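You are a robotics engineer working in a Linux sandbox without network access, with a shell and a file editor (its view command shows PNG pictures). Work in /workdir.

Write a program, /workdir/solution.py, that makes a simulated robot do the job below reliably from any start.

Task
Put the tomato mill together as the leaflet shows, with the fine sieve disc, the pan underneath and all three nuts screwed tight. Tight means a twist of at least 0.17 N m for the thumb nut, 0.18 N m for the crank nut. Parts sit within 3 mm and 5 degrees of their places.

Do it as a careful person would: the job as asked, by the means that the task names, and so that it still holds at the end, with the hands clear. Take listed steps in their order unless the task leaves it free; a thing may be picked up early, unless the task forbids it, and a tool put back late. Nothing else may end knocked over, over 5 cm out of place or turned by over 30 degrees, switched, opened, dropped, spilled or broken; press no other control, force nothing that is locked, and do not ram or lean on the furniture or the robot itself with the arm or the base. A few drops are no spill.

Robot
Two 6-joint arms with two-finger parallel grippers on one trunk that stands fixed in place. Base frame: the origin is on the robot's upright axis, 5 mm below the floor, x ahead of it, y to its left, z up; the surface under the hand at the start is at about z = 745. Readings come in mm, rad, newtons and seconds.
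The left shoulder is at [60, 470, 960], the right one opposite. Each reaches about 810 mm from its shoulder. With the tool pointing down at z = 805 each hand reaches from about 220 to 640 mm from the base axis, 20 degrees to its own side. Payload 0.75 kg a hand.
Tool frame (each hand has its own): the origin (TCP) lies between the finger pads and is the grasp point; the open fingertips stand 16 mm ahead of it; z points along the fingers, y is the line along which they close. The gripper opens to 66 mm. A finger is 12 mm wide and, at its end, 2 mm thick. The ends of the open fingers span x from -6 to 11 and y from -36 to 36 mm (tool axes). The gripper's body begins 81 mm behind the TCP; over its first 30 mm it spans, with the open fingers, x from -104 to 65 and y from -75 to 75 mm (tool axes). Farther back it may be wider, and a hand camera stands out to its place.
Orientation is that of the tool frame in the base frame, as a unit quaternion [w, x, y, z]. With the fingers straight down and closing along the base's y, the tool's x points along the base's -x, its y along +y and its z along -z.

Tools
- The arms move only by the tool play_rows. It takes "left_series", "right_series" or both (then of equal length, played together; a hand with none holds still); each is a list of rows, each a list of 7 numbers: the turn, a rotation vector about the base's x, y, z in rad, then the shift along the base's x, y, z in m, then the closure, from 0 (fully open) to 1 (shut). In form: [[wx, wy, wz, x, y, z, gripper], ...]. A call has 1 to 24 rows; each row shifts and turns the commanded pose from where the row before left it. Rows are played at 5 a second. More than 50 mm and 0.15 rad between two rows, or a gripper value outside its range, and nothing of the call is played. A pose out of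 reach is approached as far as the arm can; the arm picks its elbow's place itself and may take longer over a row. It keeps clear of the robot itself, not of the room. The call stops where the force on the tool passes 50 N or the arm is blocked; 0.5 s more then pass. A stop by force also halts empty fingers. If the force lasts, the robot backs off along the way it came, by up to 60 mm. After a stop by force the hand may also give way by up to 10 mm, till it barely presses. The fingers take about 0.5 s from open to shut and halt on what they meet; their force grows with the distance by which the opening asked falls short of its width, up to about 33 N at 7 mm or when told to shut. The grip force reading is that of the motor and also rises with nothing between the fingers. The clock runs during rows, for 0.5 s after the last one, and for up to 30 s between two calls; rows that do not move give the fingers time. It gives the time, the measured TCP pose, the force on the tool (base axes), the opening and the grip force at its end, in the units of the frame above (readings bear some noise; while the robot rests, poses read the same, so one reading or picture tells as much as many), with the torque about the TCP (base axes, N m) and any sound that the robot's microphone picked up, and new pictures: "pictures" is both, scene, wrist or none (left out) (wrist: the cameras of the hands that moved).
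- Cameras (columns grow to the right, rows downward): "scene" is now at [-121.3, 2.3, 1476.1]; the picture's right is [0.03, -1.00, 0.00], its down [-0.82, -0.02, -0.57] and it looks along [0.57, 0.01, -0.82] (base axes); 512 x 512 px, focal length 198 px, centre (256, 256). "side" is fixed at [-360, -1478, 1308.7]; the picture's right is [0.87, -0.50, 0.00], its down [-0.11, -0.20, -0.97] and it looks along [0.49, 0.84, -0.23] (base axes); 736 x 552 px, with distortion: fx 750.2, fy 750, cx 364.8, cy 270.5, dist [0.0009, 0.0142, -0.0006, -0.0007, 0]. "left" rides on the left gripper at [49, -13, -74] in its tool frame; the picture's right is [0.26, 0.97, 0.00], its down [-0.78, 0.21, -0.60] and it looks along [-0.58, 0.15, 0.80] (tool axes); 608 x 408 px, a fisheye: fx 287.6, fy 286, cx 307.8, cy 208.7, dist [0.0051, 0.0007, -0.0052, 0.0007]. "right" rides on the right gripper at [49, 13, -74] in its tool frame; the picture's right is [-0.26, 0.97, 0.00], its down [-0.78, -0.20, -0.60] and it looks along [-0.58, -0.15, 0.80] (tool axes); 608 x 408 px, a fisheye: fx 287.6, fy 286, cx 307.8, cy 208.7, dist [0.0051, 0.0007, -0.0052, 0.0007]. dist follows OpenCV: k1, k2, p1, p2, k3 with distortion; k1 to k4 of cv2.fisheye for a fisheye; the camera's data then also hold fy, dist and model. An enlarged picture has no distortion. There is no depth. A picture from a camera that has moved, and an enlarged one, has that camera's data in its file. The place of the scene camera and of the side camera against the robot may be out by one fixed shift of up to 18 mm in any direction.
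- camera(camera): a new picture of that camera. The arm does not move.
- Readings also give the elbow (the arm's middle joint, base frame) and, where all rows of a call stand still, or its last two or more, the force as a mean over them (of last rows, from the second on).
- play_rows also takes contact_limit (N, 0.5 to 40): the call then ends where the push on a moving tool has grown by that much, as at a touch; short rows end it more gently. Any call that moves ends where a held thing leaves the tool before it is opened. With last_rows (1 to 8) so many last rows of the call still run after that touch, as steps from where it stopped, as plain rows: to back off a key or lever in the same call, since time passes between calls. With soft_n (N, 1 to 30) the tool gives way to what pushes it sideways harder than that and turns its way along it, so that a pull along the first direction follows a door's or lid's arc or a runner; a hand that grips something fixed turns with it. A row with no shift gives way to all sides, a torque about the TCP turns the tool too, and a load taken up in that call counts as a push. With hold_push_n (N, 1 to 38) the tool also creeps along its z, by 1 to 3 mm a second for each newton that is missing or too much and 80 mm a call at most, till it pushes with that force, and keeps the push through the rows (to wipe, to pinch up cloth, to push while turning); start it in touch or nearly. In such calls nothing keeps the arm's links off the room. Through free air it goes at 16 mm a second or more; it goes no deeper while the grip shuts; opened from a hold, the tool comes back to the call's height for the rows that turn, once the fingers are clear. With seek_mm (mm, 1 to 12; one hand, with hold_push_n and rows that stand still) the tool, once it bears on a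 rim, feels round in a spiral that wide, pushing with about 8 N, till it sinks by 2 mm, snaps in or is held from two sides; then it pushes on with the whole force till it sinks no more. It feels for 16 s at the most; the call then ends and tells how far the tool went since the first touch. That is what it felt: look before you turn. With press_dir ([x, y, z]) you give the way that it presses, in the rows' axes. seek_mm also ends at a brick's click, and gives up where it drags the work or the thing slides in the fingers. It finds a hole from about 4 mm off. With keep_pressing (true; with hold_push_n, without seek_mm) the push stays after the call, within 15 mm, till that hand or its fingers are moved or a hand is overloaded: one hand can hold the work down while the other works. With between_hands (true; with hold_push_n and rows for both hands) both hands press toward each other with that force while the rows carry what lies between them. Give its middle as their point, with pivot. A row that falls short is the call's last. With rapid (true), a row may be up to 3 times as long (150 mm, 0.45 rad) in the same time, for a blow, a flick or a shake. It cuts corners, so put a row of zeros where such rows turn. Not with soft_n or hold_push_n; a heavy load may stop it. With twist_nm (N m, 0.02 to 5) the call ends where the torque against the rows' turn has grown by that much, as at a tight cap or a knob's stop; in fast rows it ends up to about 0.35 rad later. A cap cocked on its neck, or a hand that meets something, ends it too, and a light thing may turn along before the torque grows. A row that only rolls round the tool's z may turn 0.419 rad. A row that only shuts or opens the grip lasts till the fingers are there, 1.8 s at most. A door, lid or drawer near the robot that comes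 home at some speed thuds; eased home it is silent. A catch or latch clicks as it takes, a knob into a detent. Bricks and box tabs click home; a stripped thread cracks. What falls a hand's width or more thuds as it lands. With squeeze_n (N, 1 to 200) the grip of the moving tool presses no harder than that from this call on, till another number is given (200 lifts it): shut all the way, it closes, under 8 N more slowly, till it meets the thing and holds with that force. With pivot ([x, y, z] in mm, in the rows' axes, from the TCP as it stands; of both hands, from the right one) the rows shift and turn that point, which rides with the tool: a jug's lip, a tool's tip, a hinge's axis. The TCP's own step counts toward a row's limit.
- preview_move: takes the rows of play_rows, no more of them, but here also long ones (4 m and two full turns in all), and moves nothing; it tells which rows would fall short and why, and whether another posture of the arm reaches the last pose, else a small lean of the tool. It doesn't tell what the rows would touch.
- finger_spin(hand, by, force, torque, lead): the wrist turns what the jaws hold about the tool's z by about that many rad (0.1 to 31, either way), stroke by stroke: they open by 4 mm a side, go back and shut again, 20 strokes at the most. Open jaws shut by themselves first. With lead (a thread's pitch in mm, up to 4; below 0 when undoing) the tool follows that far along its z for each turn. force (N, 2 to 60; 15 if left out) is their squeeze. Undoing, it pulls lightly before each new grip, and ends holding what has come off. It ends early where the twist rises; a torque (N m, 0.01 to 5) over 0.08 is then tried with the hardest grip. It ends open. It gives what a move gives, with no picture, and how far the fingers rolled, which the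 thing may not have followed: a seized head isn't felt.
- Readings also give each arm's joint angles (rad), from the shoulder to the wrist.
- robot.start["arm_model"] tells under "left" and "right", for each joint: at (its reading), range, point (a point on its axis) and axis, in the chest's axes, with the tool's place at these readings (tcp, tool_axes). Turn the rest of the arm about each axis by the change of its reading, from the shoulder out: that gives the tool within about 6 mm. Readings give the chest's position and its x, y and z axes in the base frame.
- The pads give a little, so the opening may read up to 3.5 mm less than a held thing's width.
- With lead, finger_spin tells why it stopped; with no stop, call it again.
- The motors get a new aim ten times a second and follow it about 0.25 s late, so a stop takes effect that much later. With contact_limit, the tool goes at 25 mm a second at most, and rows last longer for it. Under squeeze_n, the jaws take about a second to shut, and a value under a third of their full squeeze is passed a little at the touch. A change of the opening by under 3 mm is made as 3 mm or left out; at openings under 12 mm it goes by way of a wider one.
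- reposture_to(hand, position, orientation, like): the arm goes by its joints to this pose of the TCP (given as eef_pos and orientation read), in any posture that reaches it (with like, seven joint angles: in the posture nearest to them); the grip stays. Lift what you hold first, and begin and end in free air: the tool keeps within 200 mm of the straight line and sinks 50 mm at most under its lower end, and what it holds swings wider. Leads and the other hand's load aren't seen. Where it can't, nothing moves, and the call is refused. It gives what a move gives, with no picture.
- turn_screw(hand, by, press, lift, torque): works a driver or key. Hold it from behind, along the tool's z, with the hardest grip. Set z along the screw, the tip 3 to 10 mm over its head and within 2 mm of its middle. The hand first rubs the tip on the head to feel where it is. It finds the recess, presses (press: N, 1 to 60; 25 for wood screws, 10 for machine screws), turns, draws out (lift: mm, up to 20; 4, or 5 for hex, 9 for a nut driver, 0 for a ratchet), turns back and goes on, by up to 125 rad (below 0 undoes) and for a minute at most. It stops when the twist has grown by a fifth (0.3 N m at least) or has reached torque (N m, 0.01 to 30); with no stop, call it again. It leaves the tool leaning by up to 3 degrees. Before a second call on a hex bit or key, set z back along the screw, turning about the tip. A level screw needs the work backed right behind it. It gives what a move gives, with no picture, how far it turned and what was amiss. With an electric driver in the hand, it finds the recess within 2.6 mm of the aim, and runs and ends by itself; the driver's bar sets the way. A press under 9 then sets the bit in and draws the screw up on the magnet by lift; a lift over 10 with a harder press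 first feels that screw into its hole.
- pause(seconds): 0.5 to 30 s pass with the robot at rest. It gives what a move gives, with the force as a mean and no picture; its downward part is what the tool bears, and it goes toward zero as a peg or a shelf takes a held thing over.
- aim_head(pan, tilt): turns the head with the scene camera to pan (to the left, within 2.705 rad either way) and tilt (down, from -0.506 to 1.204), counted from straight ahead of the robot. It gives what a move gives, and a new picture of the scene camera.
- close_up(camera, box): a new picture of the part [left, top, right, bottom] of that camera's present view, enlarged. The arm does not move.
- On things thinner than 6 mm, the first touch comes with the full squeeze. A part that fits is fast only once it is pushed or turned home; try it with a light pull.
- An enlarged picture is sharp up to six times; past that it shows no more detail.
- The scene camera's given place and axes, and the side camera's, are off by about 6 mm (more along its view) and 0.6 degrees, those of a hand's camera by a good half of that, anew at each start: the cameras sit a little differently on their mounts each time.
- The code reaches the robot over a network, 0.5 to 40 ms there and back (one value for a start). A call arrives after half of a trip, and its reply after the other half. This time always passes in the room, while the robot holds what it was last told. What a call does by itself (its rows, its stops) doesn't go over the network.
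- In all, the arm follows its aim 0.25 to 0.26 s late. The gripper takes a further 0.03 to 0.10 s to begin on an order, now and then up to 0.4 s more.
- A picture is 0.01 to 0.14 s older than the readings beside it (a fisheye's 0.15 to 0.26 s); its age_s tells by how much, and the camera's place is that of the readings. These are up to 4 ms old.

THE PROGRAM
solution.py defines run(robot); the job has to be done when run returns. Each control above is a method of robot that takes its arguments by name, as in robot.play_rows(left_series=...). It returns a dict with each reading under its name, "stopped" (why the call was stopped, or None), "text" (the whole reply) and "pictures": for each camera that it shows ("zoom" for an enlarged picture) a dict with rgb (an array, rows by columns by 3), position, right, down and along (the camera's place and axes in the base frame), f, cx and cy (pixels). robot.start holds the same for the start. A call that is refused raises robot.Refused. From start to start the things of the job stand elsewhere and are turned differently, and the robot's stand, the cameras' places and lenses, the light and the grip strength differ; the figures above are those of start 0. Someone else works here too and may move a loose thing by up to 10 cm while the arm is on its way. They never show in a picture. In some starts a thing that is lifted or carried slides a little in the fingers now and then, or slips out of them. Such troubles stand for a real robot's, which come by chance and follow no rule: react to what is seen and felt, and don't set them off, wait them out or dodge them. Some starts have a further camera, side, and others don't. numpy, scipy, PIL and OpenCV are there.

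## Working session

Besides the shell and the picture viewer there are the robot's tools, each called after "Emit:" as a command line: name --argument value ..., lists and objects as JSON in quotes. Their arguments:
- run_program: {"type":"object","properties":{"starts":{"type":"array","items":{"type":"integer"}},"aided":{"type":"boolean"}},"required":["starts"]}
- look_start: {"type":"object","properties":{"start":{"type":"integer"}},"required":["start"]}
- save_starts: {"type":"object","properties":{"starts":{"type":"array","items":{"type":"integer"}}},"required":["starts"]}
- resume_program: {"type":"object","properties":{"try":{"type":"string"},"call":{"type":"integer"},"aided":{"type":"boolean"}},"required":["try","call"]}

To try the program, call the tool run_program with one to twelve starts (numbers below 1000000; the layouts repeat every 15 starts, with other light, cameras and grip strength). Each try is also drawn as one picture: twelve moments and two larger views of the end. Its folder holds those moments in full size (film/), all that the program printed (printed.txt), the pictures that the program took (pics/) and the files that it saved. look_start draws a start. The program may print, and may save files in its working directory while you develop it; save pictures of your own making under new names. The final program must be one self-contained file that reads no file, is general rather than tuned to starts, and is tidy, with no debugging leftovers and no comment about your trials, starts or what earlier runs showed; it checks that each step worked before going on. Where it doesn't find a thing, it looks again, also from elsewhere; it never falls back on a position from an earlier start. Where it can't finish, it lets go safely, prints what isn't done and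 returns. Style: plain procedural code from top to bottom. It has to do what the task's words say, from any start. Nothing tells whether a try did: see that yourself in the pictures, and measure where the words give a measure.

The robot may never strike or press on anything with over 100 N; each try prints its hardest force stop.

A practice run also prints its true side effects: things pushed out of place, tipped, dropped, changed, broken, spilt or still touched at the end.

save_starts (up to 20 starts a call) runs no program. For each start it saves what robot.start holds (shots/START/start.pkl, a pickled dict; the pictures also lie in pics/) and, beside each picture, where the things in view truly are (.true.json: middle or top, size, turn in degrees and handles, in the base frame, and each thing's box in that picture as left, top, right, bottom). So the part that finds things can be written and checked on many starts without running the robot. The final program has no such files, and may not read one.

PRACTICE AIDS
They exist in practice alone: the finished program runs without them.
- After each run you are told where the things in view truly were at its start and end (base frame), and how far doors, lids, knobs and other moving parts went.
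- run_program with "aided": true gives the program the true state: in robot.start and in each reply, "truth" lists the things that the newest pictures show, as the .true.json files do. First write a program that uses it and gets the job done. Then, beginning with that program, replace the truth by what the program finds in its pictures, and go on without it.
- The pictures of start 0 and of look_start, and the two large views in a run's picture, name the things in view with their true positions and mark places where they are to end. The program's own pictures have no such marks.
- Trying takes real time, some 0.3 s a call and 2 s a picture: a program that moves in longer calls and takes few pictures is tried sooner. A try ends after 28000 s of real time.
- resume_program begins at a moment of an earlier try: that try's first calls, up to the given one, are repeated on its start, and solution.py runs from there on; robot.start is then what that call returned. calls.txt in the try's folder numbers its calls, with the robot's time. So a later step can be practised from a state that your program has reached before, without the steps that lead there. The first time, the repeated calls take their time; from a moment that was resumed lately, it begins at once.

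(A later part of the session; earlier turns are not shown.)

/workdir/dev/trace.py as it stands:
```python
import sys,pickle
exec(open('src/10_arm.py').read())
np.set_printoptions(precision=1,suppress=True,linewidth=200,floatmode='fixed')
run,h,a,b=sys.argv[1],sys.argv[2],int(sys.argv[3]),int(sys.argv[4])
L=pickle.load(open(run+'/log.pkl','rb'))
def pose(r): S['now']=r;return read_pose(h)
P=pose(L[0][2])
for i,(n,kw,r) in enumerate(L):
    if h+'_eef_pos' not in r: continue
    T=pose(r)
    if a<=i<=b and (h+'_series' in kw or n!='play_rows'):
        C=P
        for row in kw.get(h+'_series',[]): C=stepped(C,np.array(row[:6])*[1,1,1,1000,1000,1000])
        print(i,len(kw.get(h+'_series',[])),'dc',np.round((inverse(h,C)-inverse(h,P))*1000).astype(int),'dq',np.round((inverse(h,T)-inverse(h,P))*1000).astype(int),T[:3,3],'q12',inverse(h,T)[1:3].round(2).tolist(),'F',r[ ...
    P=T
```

Emit:
run_program --starts '[8,10,12,13,11,14,5,6]' --aided true

```text
start 8: the program ran to its end; ended at 1565 s after 1283 calls; force stops 0; side effects: none; picture: runs/028_start8/film.png
truly, at the start (base frame, mm): mill frame middle [509.0, -12.0, 819.0], turned -96.0 degrees; catch pan middle [573.0, 339.0, 768.0], turned -92.0 degrees; fine sieve disc middle [488.0, 203.0, 754.0], turned -92.0 degrees; paddle rotor middle [602.0, -211.0, 800.0], turned -93.0 degrees; coil spring middle [618.0, -348.0, 761.0], turned -93.0 degrees; cross bar middle [496.0, -258.0, 758.0], turned -93.0 degrees; crank middle [571.0, -307.0, 764.0], turned -93.0 degrees; thumb nut middle [438.0, -182.0, 751.0], turned -93.0 degrees; thumb nut middle [434.0, -250.0, 751.0], turned -93.0 degrees; crank nut middle [429.0, -323.0, 752.0], turned -93.0 degrees; crank board middle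 [530.0, -260.0, 748.0], turned -93.0 degrees
truly, at the end (base frame, mm): mill frame middle [275.0, -54.0, 819.0], turned 175.0 degrees; catch pan middle [278.0, -17.0, 766.0], turned 175.0 degrees; fine sieve disc middle [274.0, -55.0, 821.0], turned -129.0 degrees; paddle rotor middle [275.0, -55.0, 868.0], turned 171.0 degrees; coil spring middle [275.0, -55.0, 866.0], turned 176.0 degrees; cross bar middle [276.0, -54.0, 888.0], turned 175.0 degrees; crank middle [278.0, -25.0, 916.0], turned 174.0 degrees; thumb nut middle [186.0, -47.0, 899.0], turned -128.0 degrees; thumb nut middle [364.0, -61.0, 899.0], turned 152.0 degrees; crank nut middle [275.0, -55.0, 917.0], turned -48.0 degrees; checked towel middle [491.0, -607.0, 757.0], its own corners [[463.0, -598.0, 735.0], [587.0, -555.0, 735.0], [594.0, -645.0, 735.0], [345.0, -702.0, 736.0]], 23% lying open
TIGHT [0.25, 0.3, 0.35] 0.13
TIGHT [0.3, 0.31, 0.35] 0.12
Trying again, as the fingers did not get round the crank.
TIGHT [0.31, 0.33, 0.33] 0.15
real 2949 cpu 141

start 10: the program ran to its end; ended at 1594 s after 1268 calls; force stops 1, the hardest at 50 N; side effects: none; picture: runs/028_start10/film.png
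truly, at the start (base frame, mm): mill frame middle [547.0, 6.0, 824.0], turned -88.0 degrees; catch pan middle [589.0, 349.0, 772.0], turned -92.0 degrees; fine sieve disc middle [504.0, 203.0, 759.0], turned -92.0 degrees; paddle rotor middle [639.0, -221.0, 805.0], turned -93.0 degrees; coil spring middle [657.0, -356.0, 767.0], turned -93.0 degrees; cross bar middle [537.0, -269.0, 763.0], turned -93.0 degrees; crank middle [611.0, -315.0, 769.0], turned -93.0 degrees; thumb nut middle [478.0, -194.0, 757.0], turned -93.0 degrees; thumb nut middle [475.0, -261.0, 757.0], turned -93.0 degrees; crank nut middle [471.0, -332.0, 758.0], turned -93.0 degrees; pan board middle [572.0, 275.0, 745.0], turned -92.0 degrees; coarse sieve disc middle [638.0, 199.0, 761.0], turned -92.0 degrees
truly, at the end (base frame, mm): mill frame middle [286.0, -60.0, 824.0], turned 177.0 degrees; catch pan middle [289.0, -22.0, 771.0], turned 177.0 degrees; fine sieve disc middle [286.0, -61.0, 825.0], turned -130.0 degrees; paddle rotor middle [287.0, -60.0, 872.0], turned 174.0 degrees; coil spring middle [287.0, -60.0, 870.0], turned 172.0 degrees; cross bar middle [287.0, -59.0, 891.0], turned 177.0 degrees; crank middle [289.0, -29.0, 918.0], turned 177.0 degrees; thumb nut middle [198.0, -56.0, 902.0], turned 179.0 degrees; thumb nut middle [374.0, -65.0, 902.0], turned 171.0 degrees; crank nut middle [287.0, -58.0, 920.0], turned -157.0 degrees; checked towel middle [510.0, -602.0, 763.0], its own corners [[482.0, -594.0, 741.0], [606.0, -550.0, 741.0], [613.0, -640.0, 741.0], [364.0, -698.0, 742.0]], 23% lying open
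Trying again, as the pan does not sit in its place.
Trying again, as the pan does not sit in its place.
TIGHT [0.29, 0.32, 0.34] 0.16
TIGHT [0.3, 0.3, 0.35] 0.44
Trying again, as the right arm stopped: stopped in row 7 (right hand): the force on the tool passed its limit at 50 N (the readings are from after the stop); the commanded pose is now the measured one.
TIGHT [0.32, 0.33, 0.36] 0.18
real 2927 cpu 145

start 12: the program ran to its end; ended at 751 s after 418 calls; force stops 1, the hardest at 50 N; side effects: none; picture: runs/028_start12/film.png
truly, at the start (base frame, mm): mill frame middle [637.0, 63.0, 833.0], turned -92.0 degrees; catch pan middle [625.0, 417.0, 780.0], turned -94.0 degrees; fine sieve disc middle [526.0, 277.0, 767.0], turned -94.0 degrees; paddle rotor middle [614.0, -142.0, 814.0], turned -92.0 degrees; coil spring middle [634.0, -280.0, 775.0], turned -92.0 degrees; cross bar middle [509.0, -192.0, 771.0], turned -92.0 degrees; crank middle [586.0, -239.0, 777.0], turned -92.0 degrees; thumb nut middle [448.0, -116.0, 764.0], turned -92.0 degrees; thumb nut middle [446.0, -185.0, 764.0], turned -92.0 degrees; crank nut middle [443.0, -258.0, 766.0], turned -92.0 degrees; crank board middle [544.0, -193.0, 762.0], turned -92.0 degrees
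truly, at the end (base frame, mm): mill frame middle [289.0, -36.0, 833.0], turned 180.0 degrees; catch pan middle [289.0, 2.0, 779.0], turned -180.0 degrees; fine sieve disc middle [289.0, -37.0, 835.0], turned -136.0 degrees; paddle rotor middle [270.0, -60.0, 879.0], turned -52.0 degrees; coil spring middle [632.0, -280.0, 775.0], turned -92.0 degrees; cross bar middle [507.0, -193.0, 771.0], turned -92.0 degrees; crank middle [584.0, -240.0, 777.0], turned -92.0 degrees; thumb nut middle [446.0, -117.0, 764.0], turned -92.0 degrees; thumb nut middle [444.0, -186.0, 764.0], turned -92.0 degrees; crank nut middle [441.0, -259.0, 766.0], turned -92.0 degrees; checked towel middle [507.0, -529.0, 770.0], its own corners [[479.0, -520.0, 749.0], [605.0, -481.0, 749.0], [608.0, -571.0, 749.0], [357.0, -619.0, 749.0]], 23% lying open
Trying again, as the pan does not sit in its place.
Trying again, as the right arm stopped: stopped in row 5 (right hand): the force on the tool passed its limit at 50 N (the readings are from after the stop); the commanded pose is now the measured one.
Trying again, as the rotor is not where it was expected.
Trying again, as the rotor is not where it was expected.
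Trying again, as the rotor is not where it was expected.
Giving up, as a step failed again and again. Not done: rotor, spring, cross bar, first thumb nut, second thumb nut, crank, knob to the front, crank nut.
real 854 cpu 120

start 13: the program ran to its end; ended at 1701 s after 1215 calls; force stops 0; side effects: none; picture: runs/028_start13/film.png
truly, at the start (base frame, mm): mill frame middle [616.0, 108.0, 831.0], turned -89.0 degrees; catch pan middle [600.0, 460.0, 779.0], turned -92.0 degrees; fine sieve disc middle [509.0, 317.0, 766.0], turned -92.0 degrees; paddle rotor middle [606.0, -100.0, 812.0], turned -86.0 degrees; coil spring middle [640.0, -234.0, 773.0], turned -86.0 degrees; cross bar middle [508.0, -160.0, 770.0], turned -86.0 degrees; crank middle [588.0, -199.0, 776.0], turned -86.0 degrees; thumb nut middle [440.0, -91.0, 763.0], turned -86.0 degrees; thumb nut middle [444.0, -159.0, 763.0], turned -86.0 degrees; crank nut middle [449.0, -232.0, 765.0], turned -86.0 degrees; crank board middle [542.0, -158.0, 760.0], turned -86.0 degrees
truly, at the end (base frame, mm): mill frame middle [287.0, -39.0, 831.0], turned -178.0 degrees; catch pan middle [285.0, 0.0, 778.0], turned -178.0 degrees; fine sieve disc middle [287.0, -40.0, 833.0], turned -137.0 degrees; paddle rotor middle [287.0, -40.0, 880.0], turned -63.0 degrees; coil spring middle [286.0, -40.0, 879.0], turned -52.0 degrees; cross bar middle [287.0, -39.0, 901.0], turned -178.0 degrees; crank middle [587.0, -199.0, 776.0], turned -86.0 degrees; thumb nut middle [198.0, -42.0, 911.0], turned -176.0 degrees; thumb nut middle [377.0, -37.0, 911.0], turned 168.0 degrees; crank nut middle [448.0, -232.0, 765.0], turned -86.0 degrees; checked towel middle [520.0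, -490.0, 769.0], its own corners [[492.0, -482.0, 748.0], [615.0, -438.0, 748.0], [622.0, -528.0, 748.0], [373.0, -586.0, 748.0]], 23% lying open; pan board middle [582.0, 387.0, 752.0], turned -92.0 degrees
Trying again, as the right arm stopped: stopped in row 12 (right hand): the held thing left the tool; the commanded pose is now the measured one.
Trying again, as the disc is not where it was expected.
Trying again, as the spring is not where it was expected.
Trying again, as the spring catches on its way down.
TIGHT [0.3, 0.3, 0.31] 0.16
TIGHT [0.27, 0.28, 0.29] 0.51
Trying again, as the right arm stopped: out of reach.
Trying again, as the fingers did not get round the crank.
Trying again, as the fingers did not get round the crank.
Trying again, as the fingers did not get round the crank.
Giving up, as a step failed again and again. Not done: crank, knob to the front, crank nut.
real 2765 cpu 193

start 11: the program ran to its end; ended at 875 s after 570 calls; force stops 0; side effects: none; picture: runs/028_start11/film.png
truly, at the start (base frame, mm): mill frame middle [589.0, -2.0, 825.0], turned -93.0 degrees; catch pan middle [594.0, 345.0, 774.0], turned -92.0 degrees; fine sieve disc middle [508.0, 196.0, 761.0], turned -92.0 degrees; paddle rotor middle [580.0, -213.0, 806.0], turned -97.0 degrees; coil spring middle [589.0, -348.0, 768.0], turned -97.0 degrees; cross bar middle [474.0, -253.0, 765.0], turned -97.0 degrees; crank middle [545.0, -305.0, 771.0], turned -97.0 degrees; thumb nut middle [421.0, -175.0, 758.0], turned -97.0 degrees; thumb nut middle [413.0, -242.0, 758.0], turned -97.0 degrees; crank nut middle [405.0, -313.0, 760.0], turned -97.0 degrees; crank board middle [508.0, -257.0, 755.0], turned -97.0 degrees
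truly, at the end (base frame, mm): mill frame middle [283.0, -41.0, 825.0], turned 178.0 degrees; catch pan middle [284.0, -4.0, 773.0], turned 178.0 degrees; fine sieve disc middle [284.0, -40.0, 826.0], turned -128.0 degrees; paddle rotor middle [284.0, -40.0, 873.0], turned -60.0 degrees; coil spring middle [284.0, -40.0, 871.0], turned -49.0 degrees; cross bar middle [370.0, -209.0, 756.0], turned 172.0 degrees; crank middle [543.0, -305.0, 771.0], turned -96.0 degrees; thumb nut middle [418.0, -176.0, 758.0], turned -96.0 degrees; thumb nut middle [416.0, -259.0, 758.0], turned -100.0 degrees; crank nut middle [403.0, -314.0, 760.0], turned -96.0 degrees; checked towel middle [510.0, -608.0, 764.0], its own corners [[482.0, -599.0, 743.0], [606.0, -556.0, 743.0], [612.0, -646.0, 743.0], [363.0, -703.0, 743.0]], 23% lying open; crank board middle [505.0, -258.0, 755.0], turned -96.0 degrees
Trying again, as the bar does not sit in its place.
Trying again, as the bar catches on its way down.
Trying again, as the right arm stopped: stopped in row 13 (right hand): the held thing left the tool; the commanded pose is now the measured one.
Trying again, as the bar is not where it was expected.
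Giving up, as a step failed again and again. Not done: cross bar, first thumb nut, second thumb nut, crank, knob to the front, crank nut.
real 1098 cpu 74

start 14: the program ran to its end; ended at 1591 s after 1277 calls; force stops 0; side effects: none; picture: runs/028_start14/film.png
truly, at the start (base frame, mm): mill frame middle [527.0, 67.0, 817.0], turned -95.0 degrees; catch pan middle [566.0, 418.0, 767.0], turned -87.0 degrees; fine sieve disc middle [491.0, 269.0, 754.0], turned -87.0 degrees; paddle rotor middle [644.0, -141.0, 798.0], turned -88.0 degrees; coil spring middle [671.0, -272.0, 761.0], turned -88.0 degrees; cross bar middle [546.0, -196.0, 758.0], turned -88.0 degrees; crank middle [622.0, -236.0, 764.0], turned -88.0 degrees; thumb nut middle [483.0, -127.0, 751.0], turned -88.0 degrees; thumb nut middle [485.0, -193.0, 751.0], turned -88.0 degrees; crank nut middle [487.0, -263.0, 753.0], turned -88.0 degrees; crank board middle [579.0, -195.0, 749.0], turned -88.0 degrees; pan board middle [555.0, 345.0, 740.0], turned -87.0 degrees
truly, at the end (base frame, mm): mill frame middle [289.0, -62.0, 817.0], turned 176.0 degrees; catch pan middle [290.0, -24.0, 766.0], turned 176.0 degrees; fine sieve disc middle [289.0, -63.0, 819.0], turned -126.0 degrees; paddle rotor middle [289.0, -62.0, 864.0], turned 171.0 degrees; coil spring middle [289.0, -62.0, 863.0], turned 180.0 degrees; cross bar middle [289.0, -61.0, 884.0], turned 176.0 degrees; crank middle [292.0, -31.0, 910.0], turned 175.0 degrees; thumb nut middle [203.0, -56.0, 894.0], turned -104.0 degrees; thumb nut middle [375.0, -68.0, 894.0], turned -112.0 degrees; crank nut middle [289.0, -60.0, 912.0], turned -79.0 degrees; checked towel middle [573.0, -535.0, 757.0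], its own corners [[544.0, -529.0, 736.0], [663.0, -474.0, 736.0], [679.0, -563.0, 736.0], [436.0, -644.0, 736.0]], 23% lying open; pan board middle [555.0, 345.0, 740.0], turned -87.0 degrees
Trying again, as the pan does not sit in its place.
Trying again, as the pan does not sit in its place.
Trying again, as the right arm stopped: stopped in row 1 (right hand): the held thing left the tool; the commanded pose is now the measured one.
TIGHT [0.31, 0.31, 0.35] 0.06
TIGHT [0.28, 0.3, 0.3] 0.07
TIGHT [0.19, 0.19, 0.21] 0.5
TIGHT [0.08, 0.08, 0.1] 0.5
TIGHT [0.29, 0.35, 0.35] 0.12
real 2971 cpu 97

start 5: the program ran to its end; ended at 744 s after 390 calls; force stops 0; side effects: none; picture: runs/028_start5/film.png
truly, at the start (base frame, mm): mill frame middle [523.0, -68.0, 823.0], turned -98.0 degrees; catch pan middle [605.0, 281.0, 770.0], turned -99.0 degrees; fine sieve disc middle [496.0, 143.0, 756.0], turned -99.0 degrees; paddle rotor middle [564.0, -278.0, 804.0], turned -101.0 degrees; coil spring middle [563.0, -419.0, 765.0], turned -101.0 degrees; cross bar middle [452.0, -312.0, 761.0], turned -101.0 degrees; crank middle [521.0, -370.0, 767.0], turned -101.0 degrees; thumb nut middle [403.0, -227.0, 754.0], turned -101.0 degrees; thumb nut middle [390.0, -295.0, 754.0], turned -101.0 degrees; crank nut middle [376.0, -368.0, 756.0], turned -101.0 degrees; crank board middle [486.0, -318.0, 751.0], turned -101.0 degrees; checked towel middle [416.0, -657.0, 759.0], its own corners [[389.0, -645.0, 738.0], [517.0, -616.0, 738.0], [513.0, -706.0, 738.0], [259.0, -735.0, 738.0]], 23% lying open
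truly, at the end (base frame, mm): mill frame middle [284.0, -29.0, 823.0], turned -180.0 degrees; catch pan middle [282.0, 10.0, 769.0], turned -178.0 degrees; fine sieve disc middle [285.0, -29.0, 825.0], turned -132.0 degrees; paddle rotor middle [571.0, -256.0, 805.0], turned -106.0 degrees; coil spring middle [561.0, -419.0, 765.0], turned -101.0 degrees; cross bar middle [451.0, -312.0, 761.0], turned -101.0 degrees; crank middle [520.0, -371.0, 767.0], turned -101.0 degrees; thumb nut middle [401.0, -227.0, 754.0], turned -101.0 degrees; thumb nut middle [388.0, -295.0, 754.0], turned -101.0 degrees; crank nut middle [374.0, -369.0, 756.0], turned -101.0 degrees; checked towel middle [416.0, -657.0, 759.0], its own corners [[389.0, -645.0, 738.0], [517.0, -616.0, 738.0], [513.0, -706.0, 738.0], [259.0, -735.0, 738.0]], 23% lying open; crank board middle [485.0, -319.0, 751.0], turned -101.0 degrees
Trying again, as the pan is not where it was expected.
Trying again, as the right arm stopped: stopped in row 4 (right hand): the held thing left the tool; the commanded pose is now the measured one.
Trying again, as the rotor is not where it was expected.
Trying again, as the rotor is not where it was expected.
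Trying again, as the rotor is not where it was expected.
Giving up, as a step failed again and again. Not done: rotor, spring, cross bar, first thumb nut, second thumb nut, crank, knob to the front, crank nut.
real 827 cpu 190

start 6: the program ran to its end; ended at 316 s after 178 calls; force stops 1, the hardest at 50 N; side effects: none; picture: runs/028_start6/film.png
truly, at the start (base frame, mm): mill frame middle [572.0, 63.0, 821.0], turned -85.0 degrees; catch pan middle [559.0, 423.0, 770.0], turned -86.0 degrees; fine sieve disc middle [488.0, 265.0, 757.0], turned -86.0 degrees; paddle rotor middle [624.0, -128.0, 802.0], turned -79.0 degrees; coil spring middle [674.0, -254.0, 764.0], turned -79.0 degrees; cross bar middle [536.0, -199.0, 761.0], turned -79.0 degrees; crank middle [619.0, -226.0, 767.0], turned -79.0 degrees; thumb nut middle [461.0, -142.0, 754.0], turned -79.0 degrees; thumb nut middle [474.0, -207.0, 754.0], turned -79.0 degrees; crank nut middle [489.0, -277.0, 756.0], turned -79.0 degrees; pan board middle [550.0, 346.0, 743.0], turned -86.0 degrees; coarse sieve disc middle [625.0, 274.0, 759.0], turned -86.0 degrees
truly, at the end (base frame, mm): mill frame middle [283.0, -33.0, 821.0], turned -119.0 degrees; catch pan middle [559.0, 423.0, 770.0], turned -86.0 degrees; fine sieve disc middle [488.0, 265.0, 757.0], turned -86.0 degrees; paddle rotor middle [624.0, -128.0, 802.0], turned -79.0 degrees; coil spring middle [674.0, -254.0, 764.0], turned -79.0 degrees; cross bar middle [536.0, -199.0, 761.0], turned -79.0 degrees; crank middle [619.0, -226.0, 767.0], turned -79.0 degrees; thumb nut middle [461.0, -142.0, 754.0], turned -79.0 degrees; thumb nut middle [474.0, -207.0, 754.0], turned -79.0 degrees; crank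 nut middle [489.0, -277.0, 756.0], turned -79.0 degrees; checked towel middle [579.0, -534.0, 760.0], its own corners [[550.0, -528.0, 739.0], [668.0, -471.0, 739.0], [685.0, -560.0, 739.0], [443.0, -644.0, 739.0]], 23% lying open; pan board middle [550.0, 346.0, 743.0], turned -86.0 degrees
Trying again, as the right arm stopped: stopped in row 18 (right hand): the held thing left the tool; the commanded pose is now the measured one.
Trying again, as the right arm stopped: stopped in row 10 (right hand): the force on the tool passed its limit at 50 N (the readings are from after the stop); the commanded pose is now the measured one.
Trying again, as the frame is not where it was expected.
Trying again, as the frame is not where it was expected.
Giving up, as a step failed again and again. Not done: pan, fine sieve disc, rotor, spring, cross bar, first thumb nut, second thumb nut, crank, knob to the front, crank nut.
real 385 cpu 62
```

```bash
cd /workdir
cut -c1-140 runs/028_start6/out.txt | tail -n +12 | head -18;  python3 dev/trace.py runs/028_start6 right 88 125 | cut -c1-215
```

```text
63   see frame [32] 0.81 [571.9 63.0 737.5 yaw 5.0 tilt 0.1 -0.1]
76   see frame [33] 0.85 [331.5 72.6 737.5 yaw 19.6 tilt 0.0 -0.0]
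81   see frame [34] 0.81 [330.9 72.7 737.8 yaw 19.5 tilt 0.0 -0.1]
96   see frame [35] 0.84 [325.7 71.1 737.5 yaw 19.6 tilt 0.0 -0.0]
102   see frame [36] 0.7 [324.6 71.0 737.8 yaw 19.5 tilt 0.0 -0.0]
106 Trying again, as the right arm stopped: stopped in row 18 (right hand): the held thing left the tool; the commanded pose is now the meas
113   see frame [37] 0.15 [336.0 49.8 737.8 yaw 5.4 tilt 0.0 -0.0]
119   search frame [(0.83, [346, 18]), (0.26, [320, 23]), (0.18, [334, 156])]
120   see frame [44] 0.85 [346.9 18.2 737.5 yaw -9.9 tilt -0.0 0.0]
126   see frame [45] 0.83 [346.5 18.5 737.7 yaw -9.9 tilt 0.0 -0.1]
138   see frame [46] 0.87 [312.1 33.3 737.5 yaw -8.9 tilt -0.0 0.0]
143   see frame [47] 0.74 [311.2 33.3 737.8 yaw -8.8 tilt -0.0 0.0]
150   see frame [48] 0.35 [289.4 -29.9 737.5 yaw -7.5 tilt 0.0 -0.0]
151 Trying again, as the right arm stopped: stopped in row 10 (right hand): the force on the tool passed its limit at 50 N (the readings are
157   see frame [49] 0.48 [283.4 -32.6 737.5 yaw -1.9 tilt -0.0 -0.0]
162   see frame [50] 0.36 [283.1 -32.1 737.6 yaw -1.7 tilt -0.0 -0.0]
162 Trying again, as the frame is not where it was expected.
168   see frame [51] 0.47 [283.3 -32.6 737.5 yaw -2.1 tilt -0.0 -0.0]
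97 2 dc [0 0 0 0 0 0] dq [0 0 0 0 0 0] [ 300.4 -478.8 1061.4] q12 [-0.39, 1.96] F [6.1, 0.6, 3.7] 0.03 66.0 
98 24 dc [ 737  818 -947  -23  117 -637] dq [ 733  811 -926  -18  114 -628] [ 426.4 -168.1 1045.7] q12 [0.42, 1.03] F [-10.7, -9.6, -6.4] 0.01 66.0 
99 22 dc [ 317  342 -389   -9   41 -270] dq [ 308  345 -393    0   44 -278] [356.7  -9.8 985.4] q12 [0.76, 0.64] F [-11.2, -19.2, -7.2] 0.02 66.0 
100 7 dc [   2  -53  224    6 -201    0] dq [   3  -33  224    4 -201   -2] [354.7  -8.3 936.6] q12 [0.73, 0.86] F [12.0, 18.1, 2.2] 0.0 66.0 
101 1 dc [0 0 0 0 0 0] dq [0 0 0 0 0 0] [354.7  -8.3 936.5] q12 [0.73, 0.86] F [11.7, 18.1, 2.0] 0.01 66.0 
103 2 dc [0 0 0 0 0 0] dq [ 0  0  0  0  0 -4] [354.6  -8.2 936.5] q12 [0.73, 0.86] F [10.5, 16.8, 1.6] -0.02 50.1 
104 6 dc [   1   64  111    2 -141    9] dq [   3   24  138    2 -160    6] [352.4  -8.2 882.3] q12 [0.76, 1.0] F [1.4, 2.2, 4.8] 0.02 50.1 
105 2 dc [0 0 0 0 0 0] dq [-1  3 -1  0 -2  3] [353.2  -8.2 880.9] q12 [0.76, 1.0] F [-5.9, -10.0, 0.8] 0.01 24.6 
106 24 dc [ -93 -416  683   -2 -290  -92] dq [ -60 -324  565    0 -239  -60] [ 327.2 -101.0  882.8] q12 [0.43, 1.56] F [-0.3, -1.8, -0.8] 0.02 0.0 stopped in row 18 (right hand): the held thing left the tool
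107 1 dc [0 0 0 0 0 0] dq [0 0 0 0 0 0] [ 327.2 -101.0  882.8] q12 [0.43, 1.56] F [-0.5, -2.5, -0.6] 0.06 0.0 
108 2 dc [0 0 0 0 0 0] dq [0 0 1 0 0 0] [ 327.1 -101.1  882.8] q12 [0.43, 1.57] F [-1.7, -2.6, -0.8] 0.03 12.0 
109 5 dc [  1 -67 -65   1 115  -1] dq [  2 -47 -61  -2 110   3] [ 326.4 -101.1  921.2] q12 [0.39, 1.5] F [-0.1, -0.3, -6.4] -0.03 12.0 
110 4 dc [   2  -58 -130    1  189   -1] dq [   1  -48 -144    1  192   -1] [ 326.4 -100.7  985.2] q12 [0.34, 1.36] F [1.1, 0.3, -5.5] 0.02 12.0 
111 24 dc [-1020  -724   650    45    89   879] dq [-978 -730  598   12  132  912] [ 302.5 -476.5 1061.5] q12 [-0.39, 1.96] F [7.6, 0.4, 3.1] -0.01 12.0 
112 1 dc [-8 -6  5  0  1  8] dq [-9 -8  8  0  2  9] [ 299.6 -478.6 1061.1] q12 [-0.4, 1.97] F [6.7, 0.3, 4.3] 0.01 12.0 
```

```bash
cd /workdir && grep -A14 -m1 "see rotor" runs/028_start12/out.txt | cut -c1-140; n=$(grep -m1 "force on" runs/028_start12/out.txt | cut -d' ' -f1); python3 dev/trace.py runs/028_start12 right $((n-5)) $((n+4)) | cut -c1-215; echo; grep -B4 -m1 "force on" runs/028_start10/out.txt | cut -c1-140;  n=$(grep -m1 "force on" runs/028_start10/out.txt | cut -d' ' -f1); python3 dev/trace.py runs/028_start10 right $((n-3)) $((n+1)) | cut -c1-215
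```

```text
257   see rotor [61] 0.73 [615.2 -139.6 761.0 yaw -1.5 tilt -0.0 0.1]
259   see rotor [62] 0.75 [615.0 -140.0 760.7 yaw -1.6 tilt -0.1 0.1]
259   see rotor [61, 62] 0.75 [615.2 -139.9 760.6 yaw -1.5 tilt -0.0 0.1]
265 Trying again, as the right arm stopped: stopped in row 5 (right hand): the force on the tool passed its limit at 50 N (the readings are 
274   see frame [63] 0.68 [290.4 -35.0 746.7 yaw -89.8 tilt 0.0 0.0]
279   see frame [64] 0.74 [289.3 -38.9 746.7 yaw -89.9 tilt 0.0 -0.0]
284   held rotor [65, 66] 0.67 0.72 [1.9 0.4 -1.1 yaw -1.5 tilt -0.6 -0.2] 11.3
286   see frame [67, 68] 0.72 [290.3 -35.6 746.6 yaw -89.7 tilt 0.0 0.0]
289   held rotor [69, 70] 0.79 0.79 [-0.0 0.2 -0.1 yaw 0.0 tilt 0.1 0.0] 11.3
300   rub at 10.6
308   rub at 9.6
316   rub at 8.6
321   rub at 8.0
328   rub at 6.9
334   rub at 5.5
260 2 dc [0 0 0 0 0 0] dq [  0  -3  10 -10  -8   2] [ 611.2 -136.0  866.1] q12 [0.95, 0.73] F [3.7, 2.4, 4.4] -0.04 27.0 
261 4 dc [  0  23  41   0 -63   3] dq [  0  24  37  -1 -59   4] [ 611.1 -135.4  841.2] q12 [0.98, 0.76] F [2.3, 1.8, 2.9] -0.01 27.0 
262 2 dc [0 0 0 0 0 0] dq [-3  2 -4  4  3 -4] [ 611.7 -136.2  841.1] q12 [0.98, 0.76] F [7.1, 4.2, 7.5] -0.02 11.5 
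263 2 dc [0 0 0 0 0 0] dq [ 0 -1  2 -3 -3  2] [ 611.9 -136.3  841.0] q12 [0.98, 0.76] F [6.9, 2.9, 6.5] -0.05 11.3 
264 10 dc [  -1  -72 -113    2  140   -9] dq [  0 -28 -89   9 131 -14] [ 609.9 -137.5  883.0] q12 [0.95, 0.67] F [3.4, 1.7, -10.3] 0.02 11.3 
265 15 dc [   2 -246    2   -4   44    3] dq [-1  0  8  1 15 -2] [ 606.3 -140.3  879.3] q12 [0.95, 0.68] F [-7.4, -3.7, -2.9] 0.01 11.3 stopped in row 5 (right hand): the force on the tool passed 
266 23 dc [   4 -258  -53   -8   66    2] dq [   4 -176 -133   -5  106   -4] [ 607.1 -138.6 1033.8] q12 [0.77, 0.55] F [8.5, 5.7, -7.4] 0.03 11.3 
267 24 dc [-139 -283  379    9   53  -14] dq [-136 -293  356    9   62  -15] [ 575.3 -249.2 1069.8] q12 [0.48, 0.9] F [20.5, 9.4, 2.8] -0.03 11.3 
268 24 dc [-162 -337  429    7   64  -13] dq [-162 -336  397    3   79  -11] [ 495.7 -367.0 1093.3] q12 [0.14, 1.3] F [13.9, 4.1, 1.3] 0.04 11.3 
269 17 dc [-254 -532  677   12  107  -16] dq [-264 -557  651   14  135  -32] [ 296.7 -486.4 1069.6] q12 [-0.41, 1.95] F [8.6, 0.5, 0.9] 0.05 11.3 

924   see frame [207] 0.79 [286.3 -56.4 740.7 yaw -92.8 tilt 0.0 0.1]
931   see crank [208] 0.69 [642.1 -316.0 739.2 yaw -3.2 tilt -0.0 -0.0]
933   see crank [209] 0.59 [642.6 -315.9 739.3 yaw -3.2 tilt -0.0 -0.0]
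933   see crank [208, 209] 0.64 [642.3 -315.8 739.3 yaw -3.0 tilt -0.0 -0.0]
936 Trying again, as the right arm stopped: stopped in row 7 (right hand): the force on the tool passed its limit at 50 N (the readings are 
934 2 dc [0 0 0 0 0 0] dq [  0  -6  12   2 -12  -1] [ 644.3 -314.5  780.9] q12 [1.17, 0.54] F [-2.4, 0.7, 2.2] -0.03 36.0 
935 3 dc [ -2  43  -2   1 -43  -8] dq [ -3  13 -13  -1 -36  -3] [ 652.5 -314.4  777.3] q12 [1.19, 0.52] F [-15.7, -3.4, 10.6] -0.01 36.0 
936 7 dc [ 3 16 14  3  1 -2] dq [ 0 -1 10  1  5 -9] [ 649.3 -315.0  774.8] q12 [1.18, 0.53] F [3.8, 1.0, 1.3] 0.05 36.0 stopped in row 7 (right hand): the force on the tool passed 
937 1 dc [0 0 0 0 0 0] dq [0 0 0 0 0 0] [ 649.3 -315.0  774.8] q12 [1.18, 0.53] F [4.1, 0.8, 0.9] 0.0 36.0 
```

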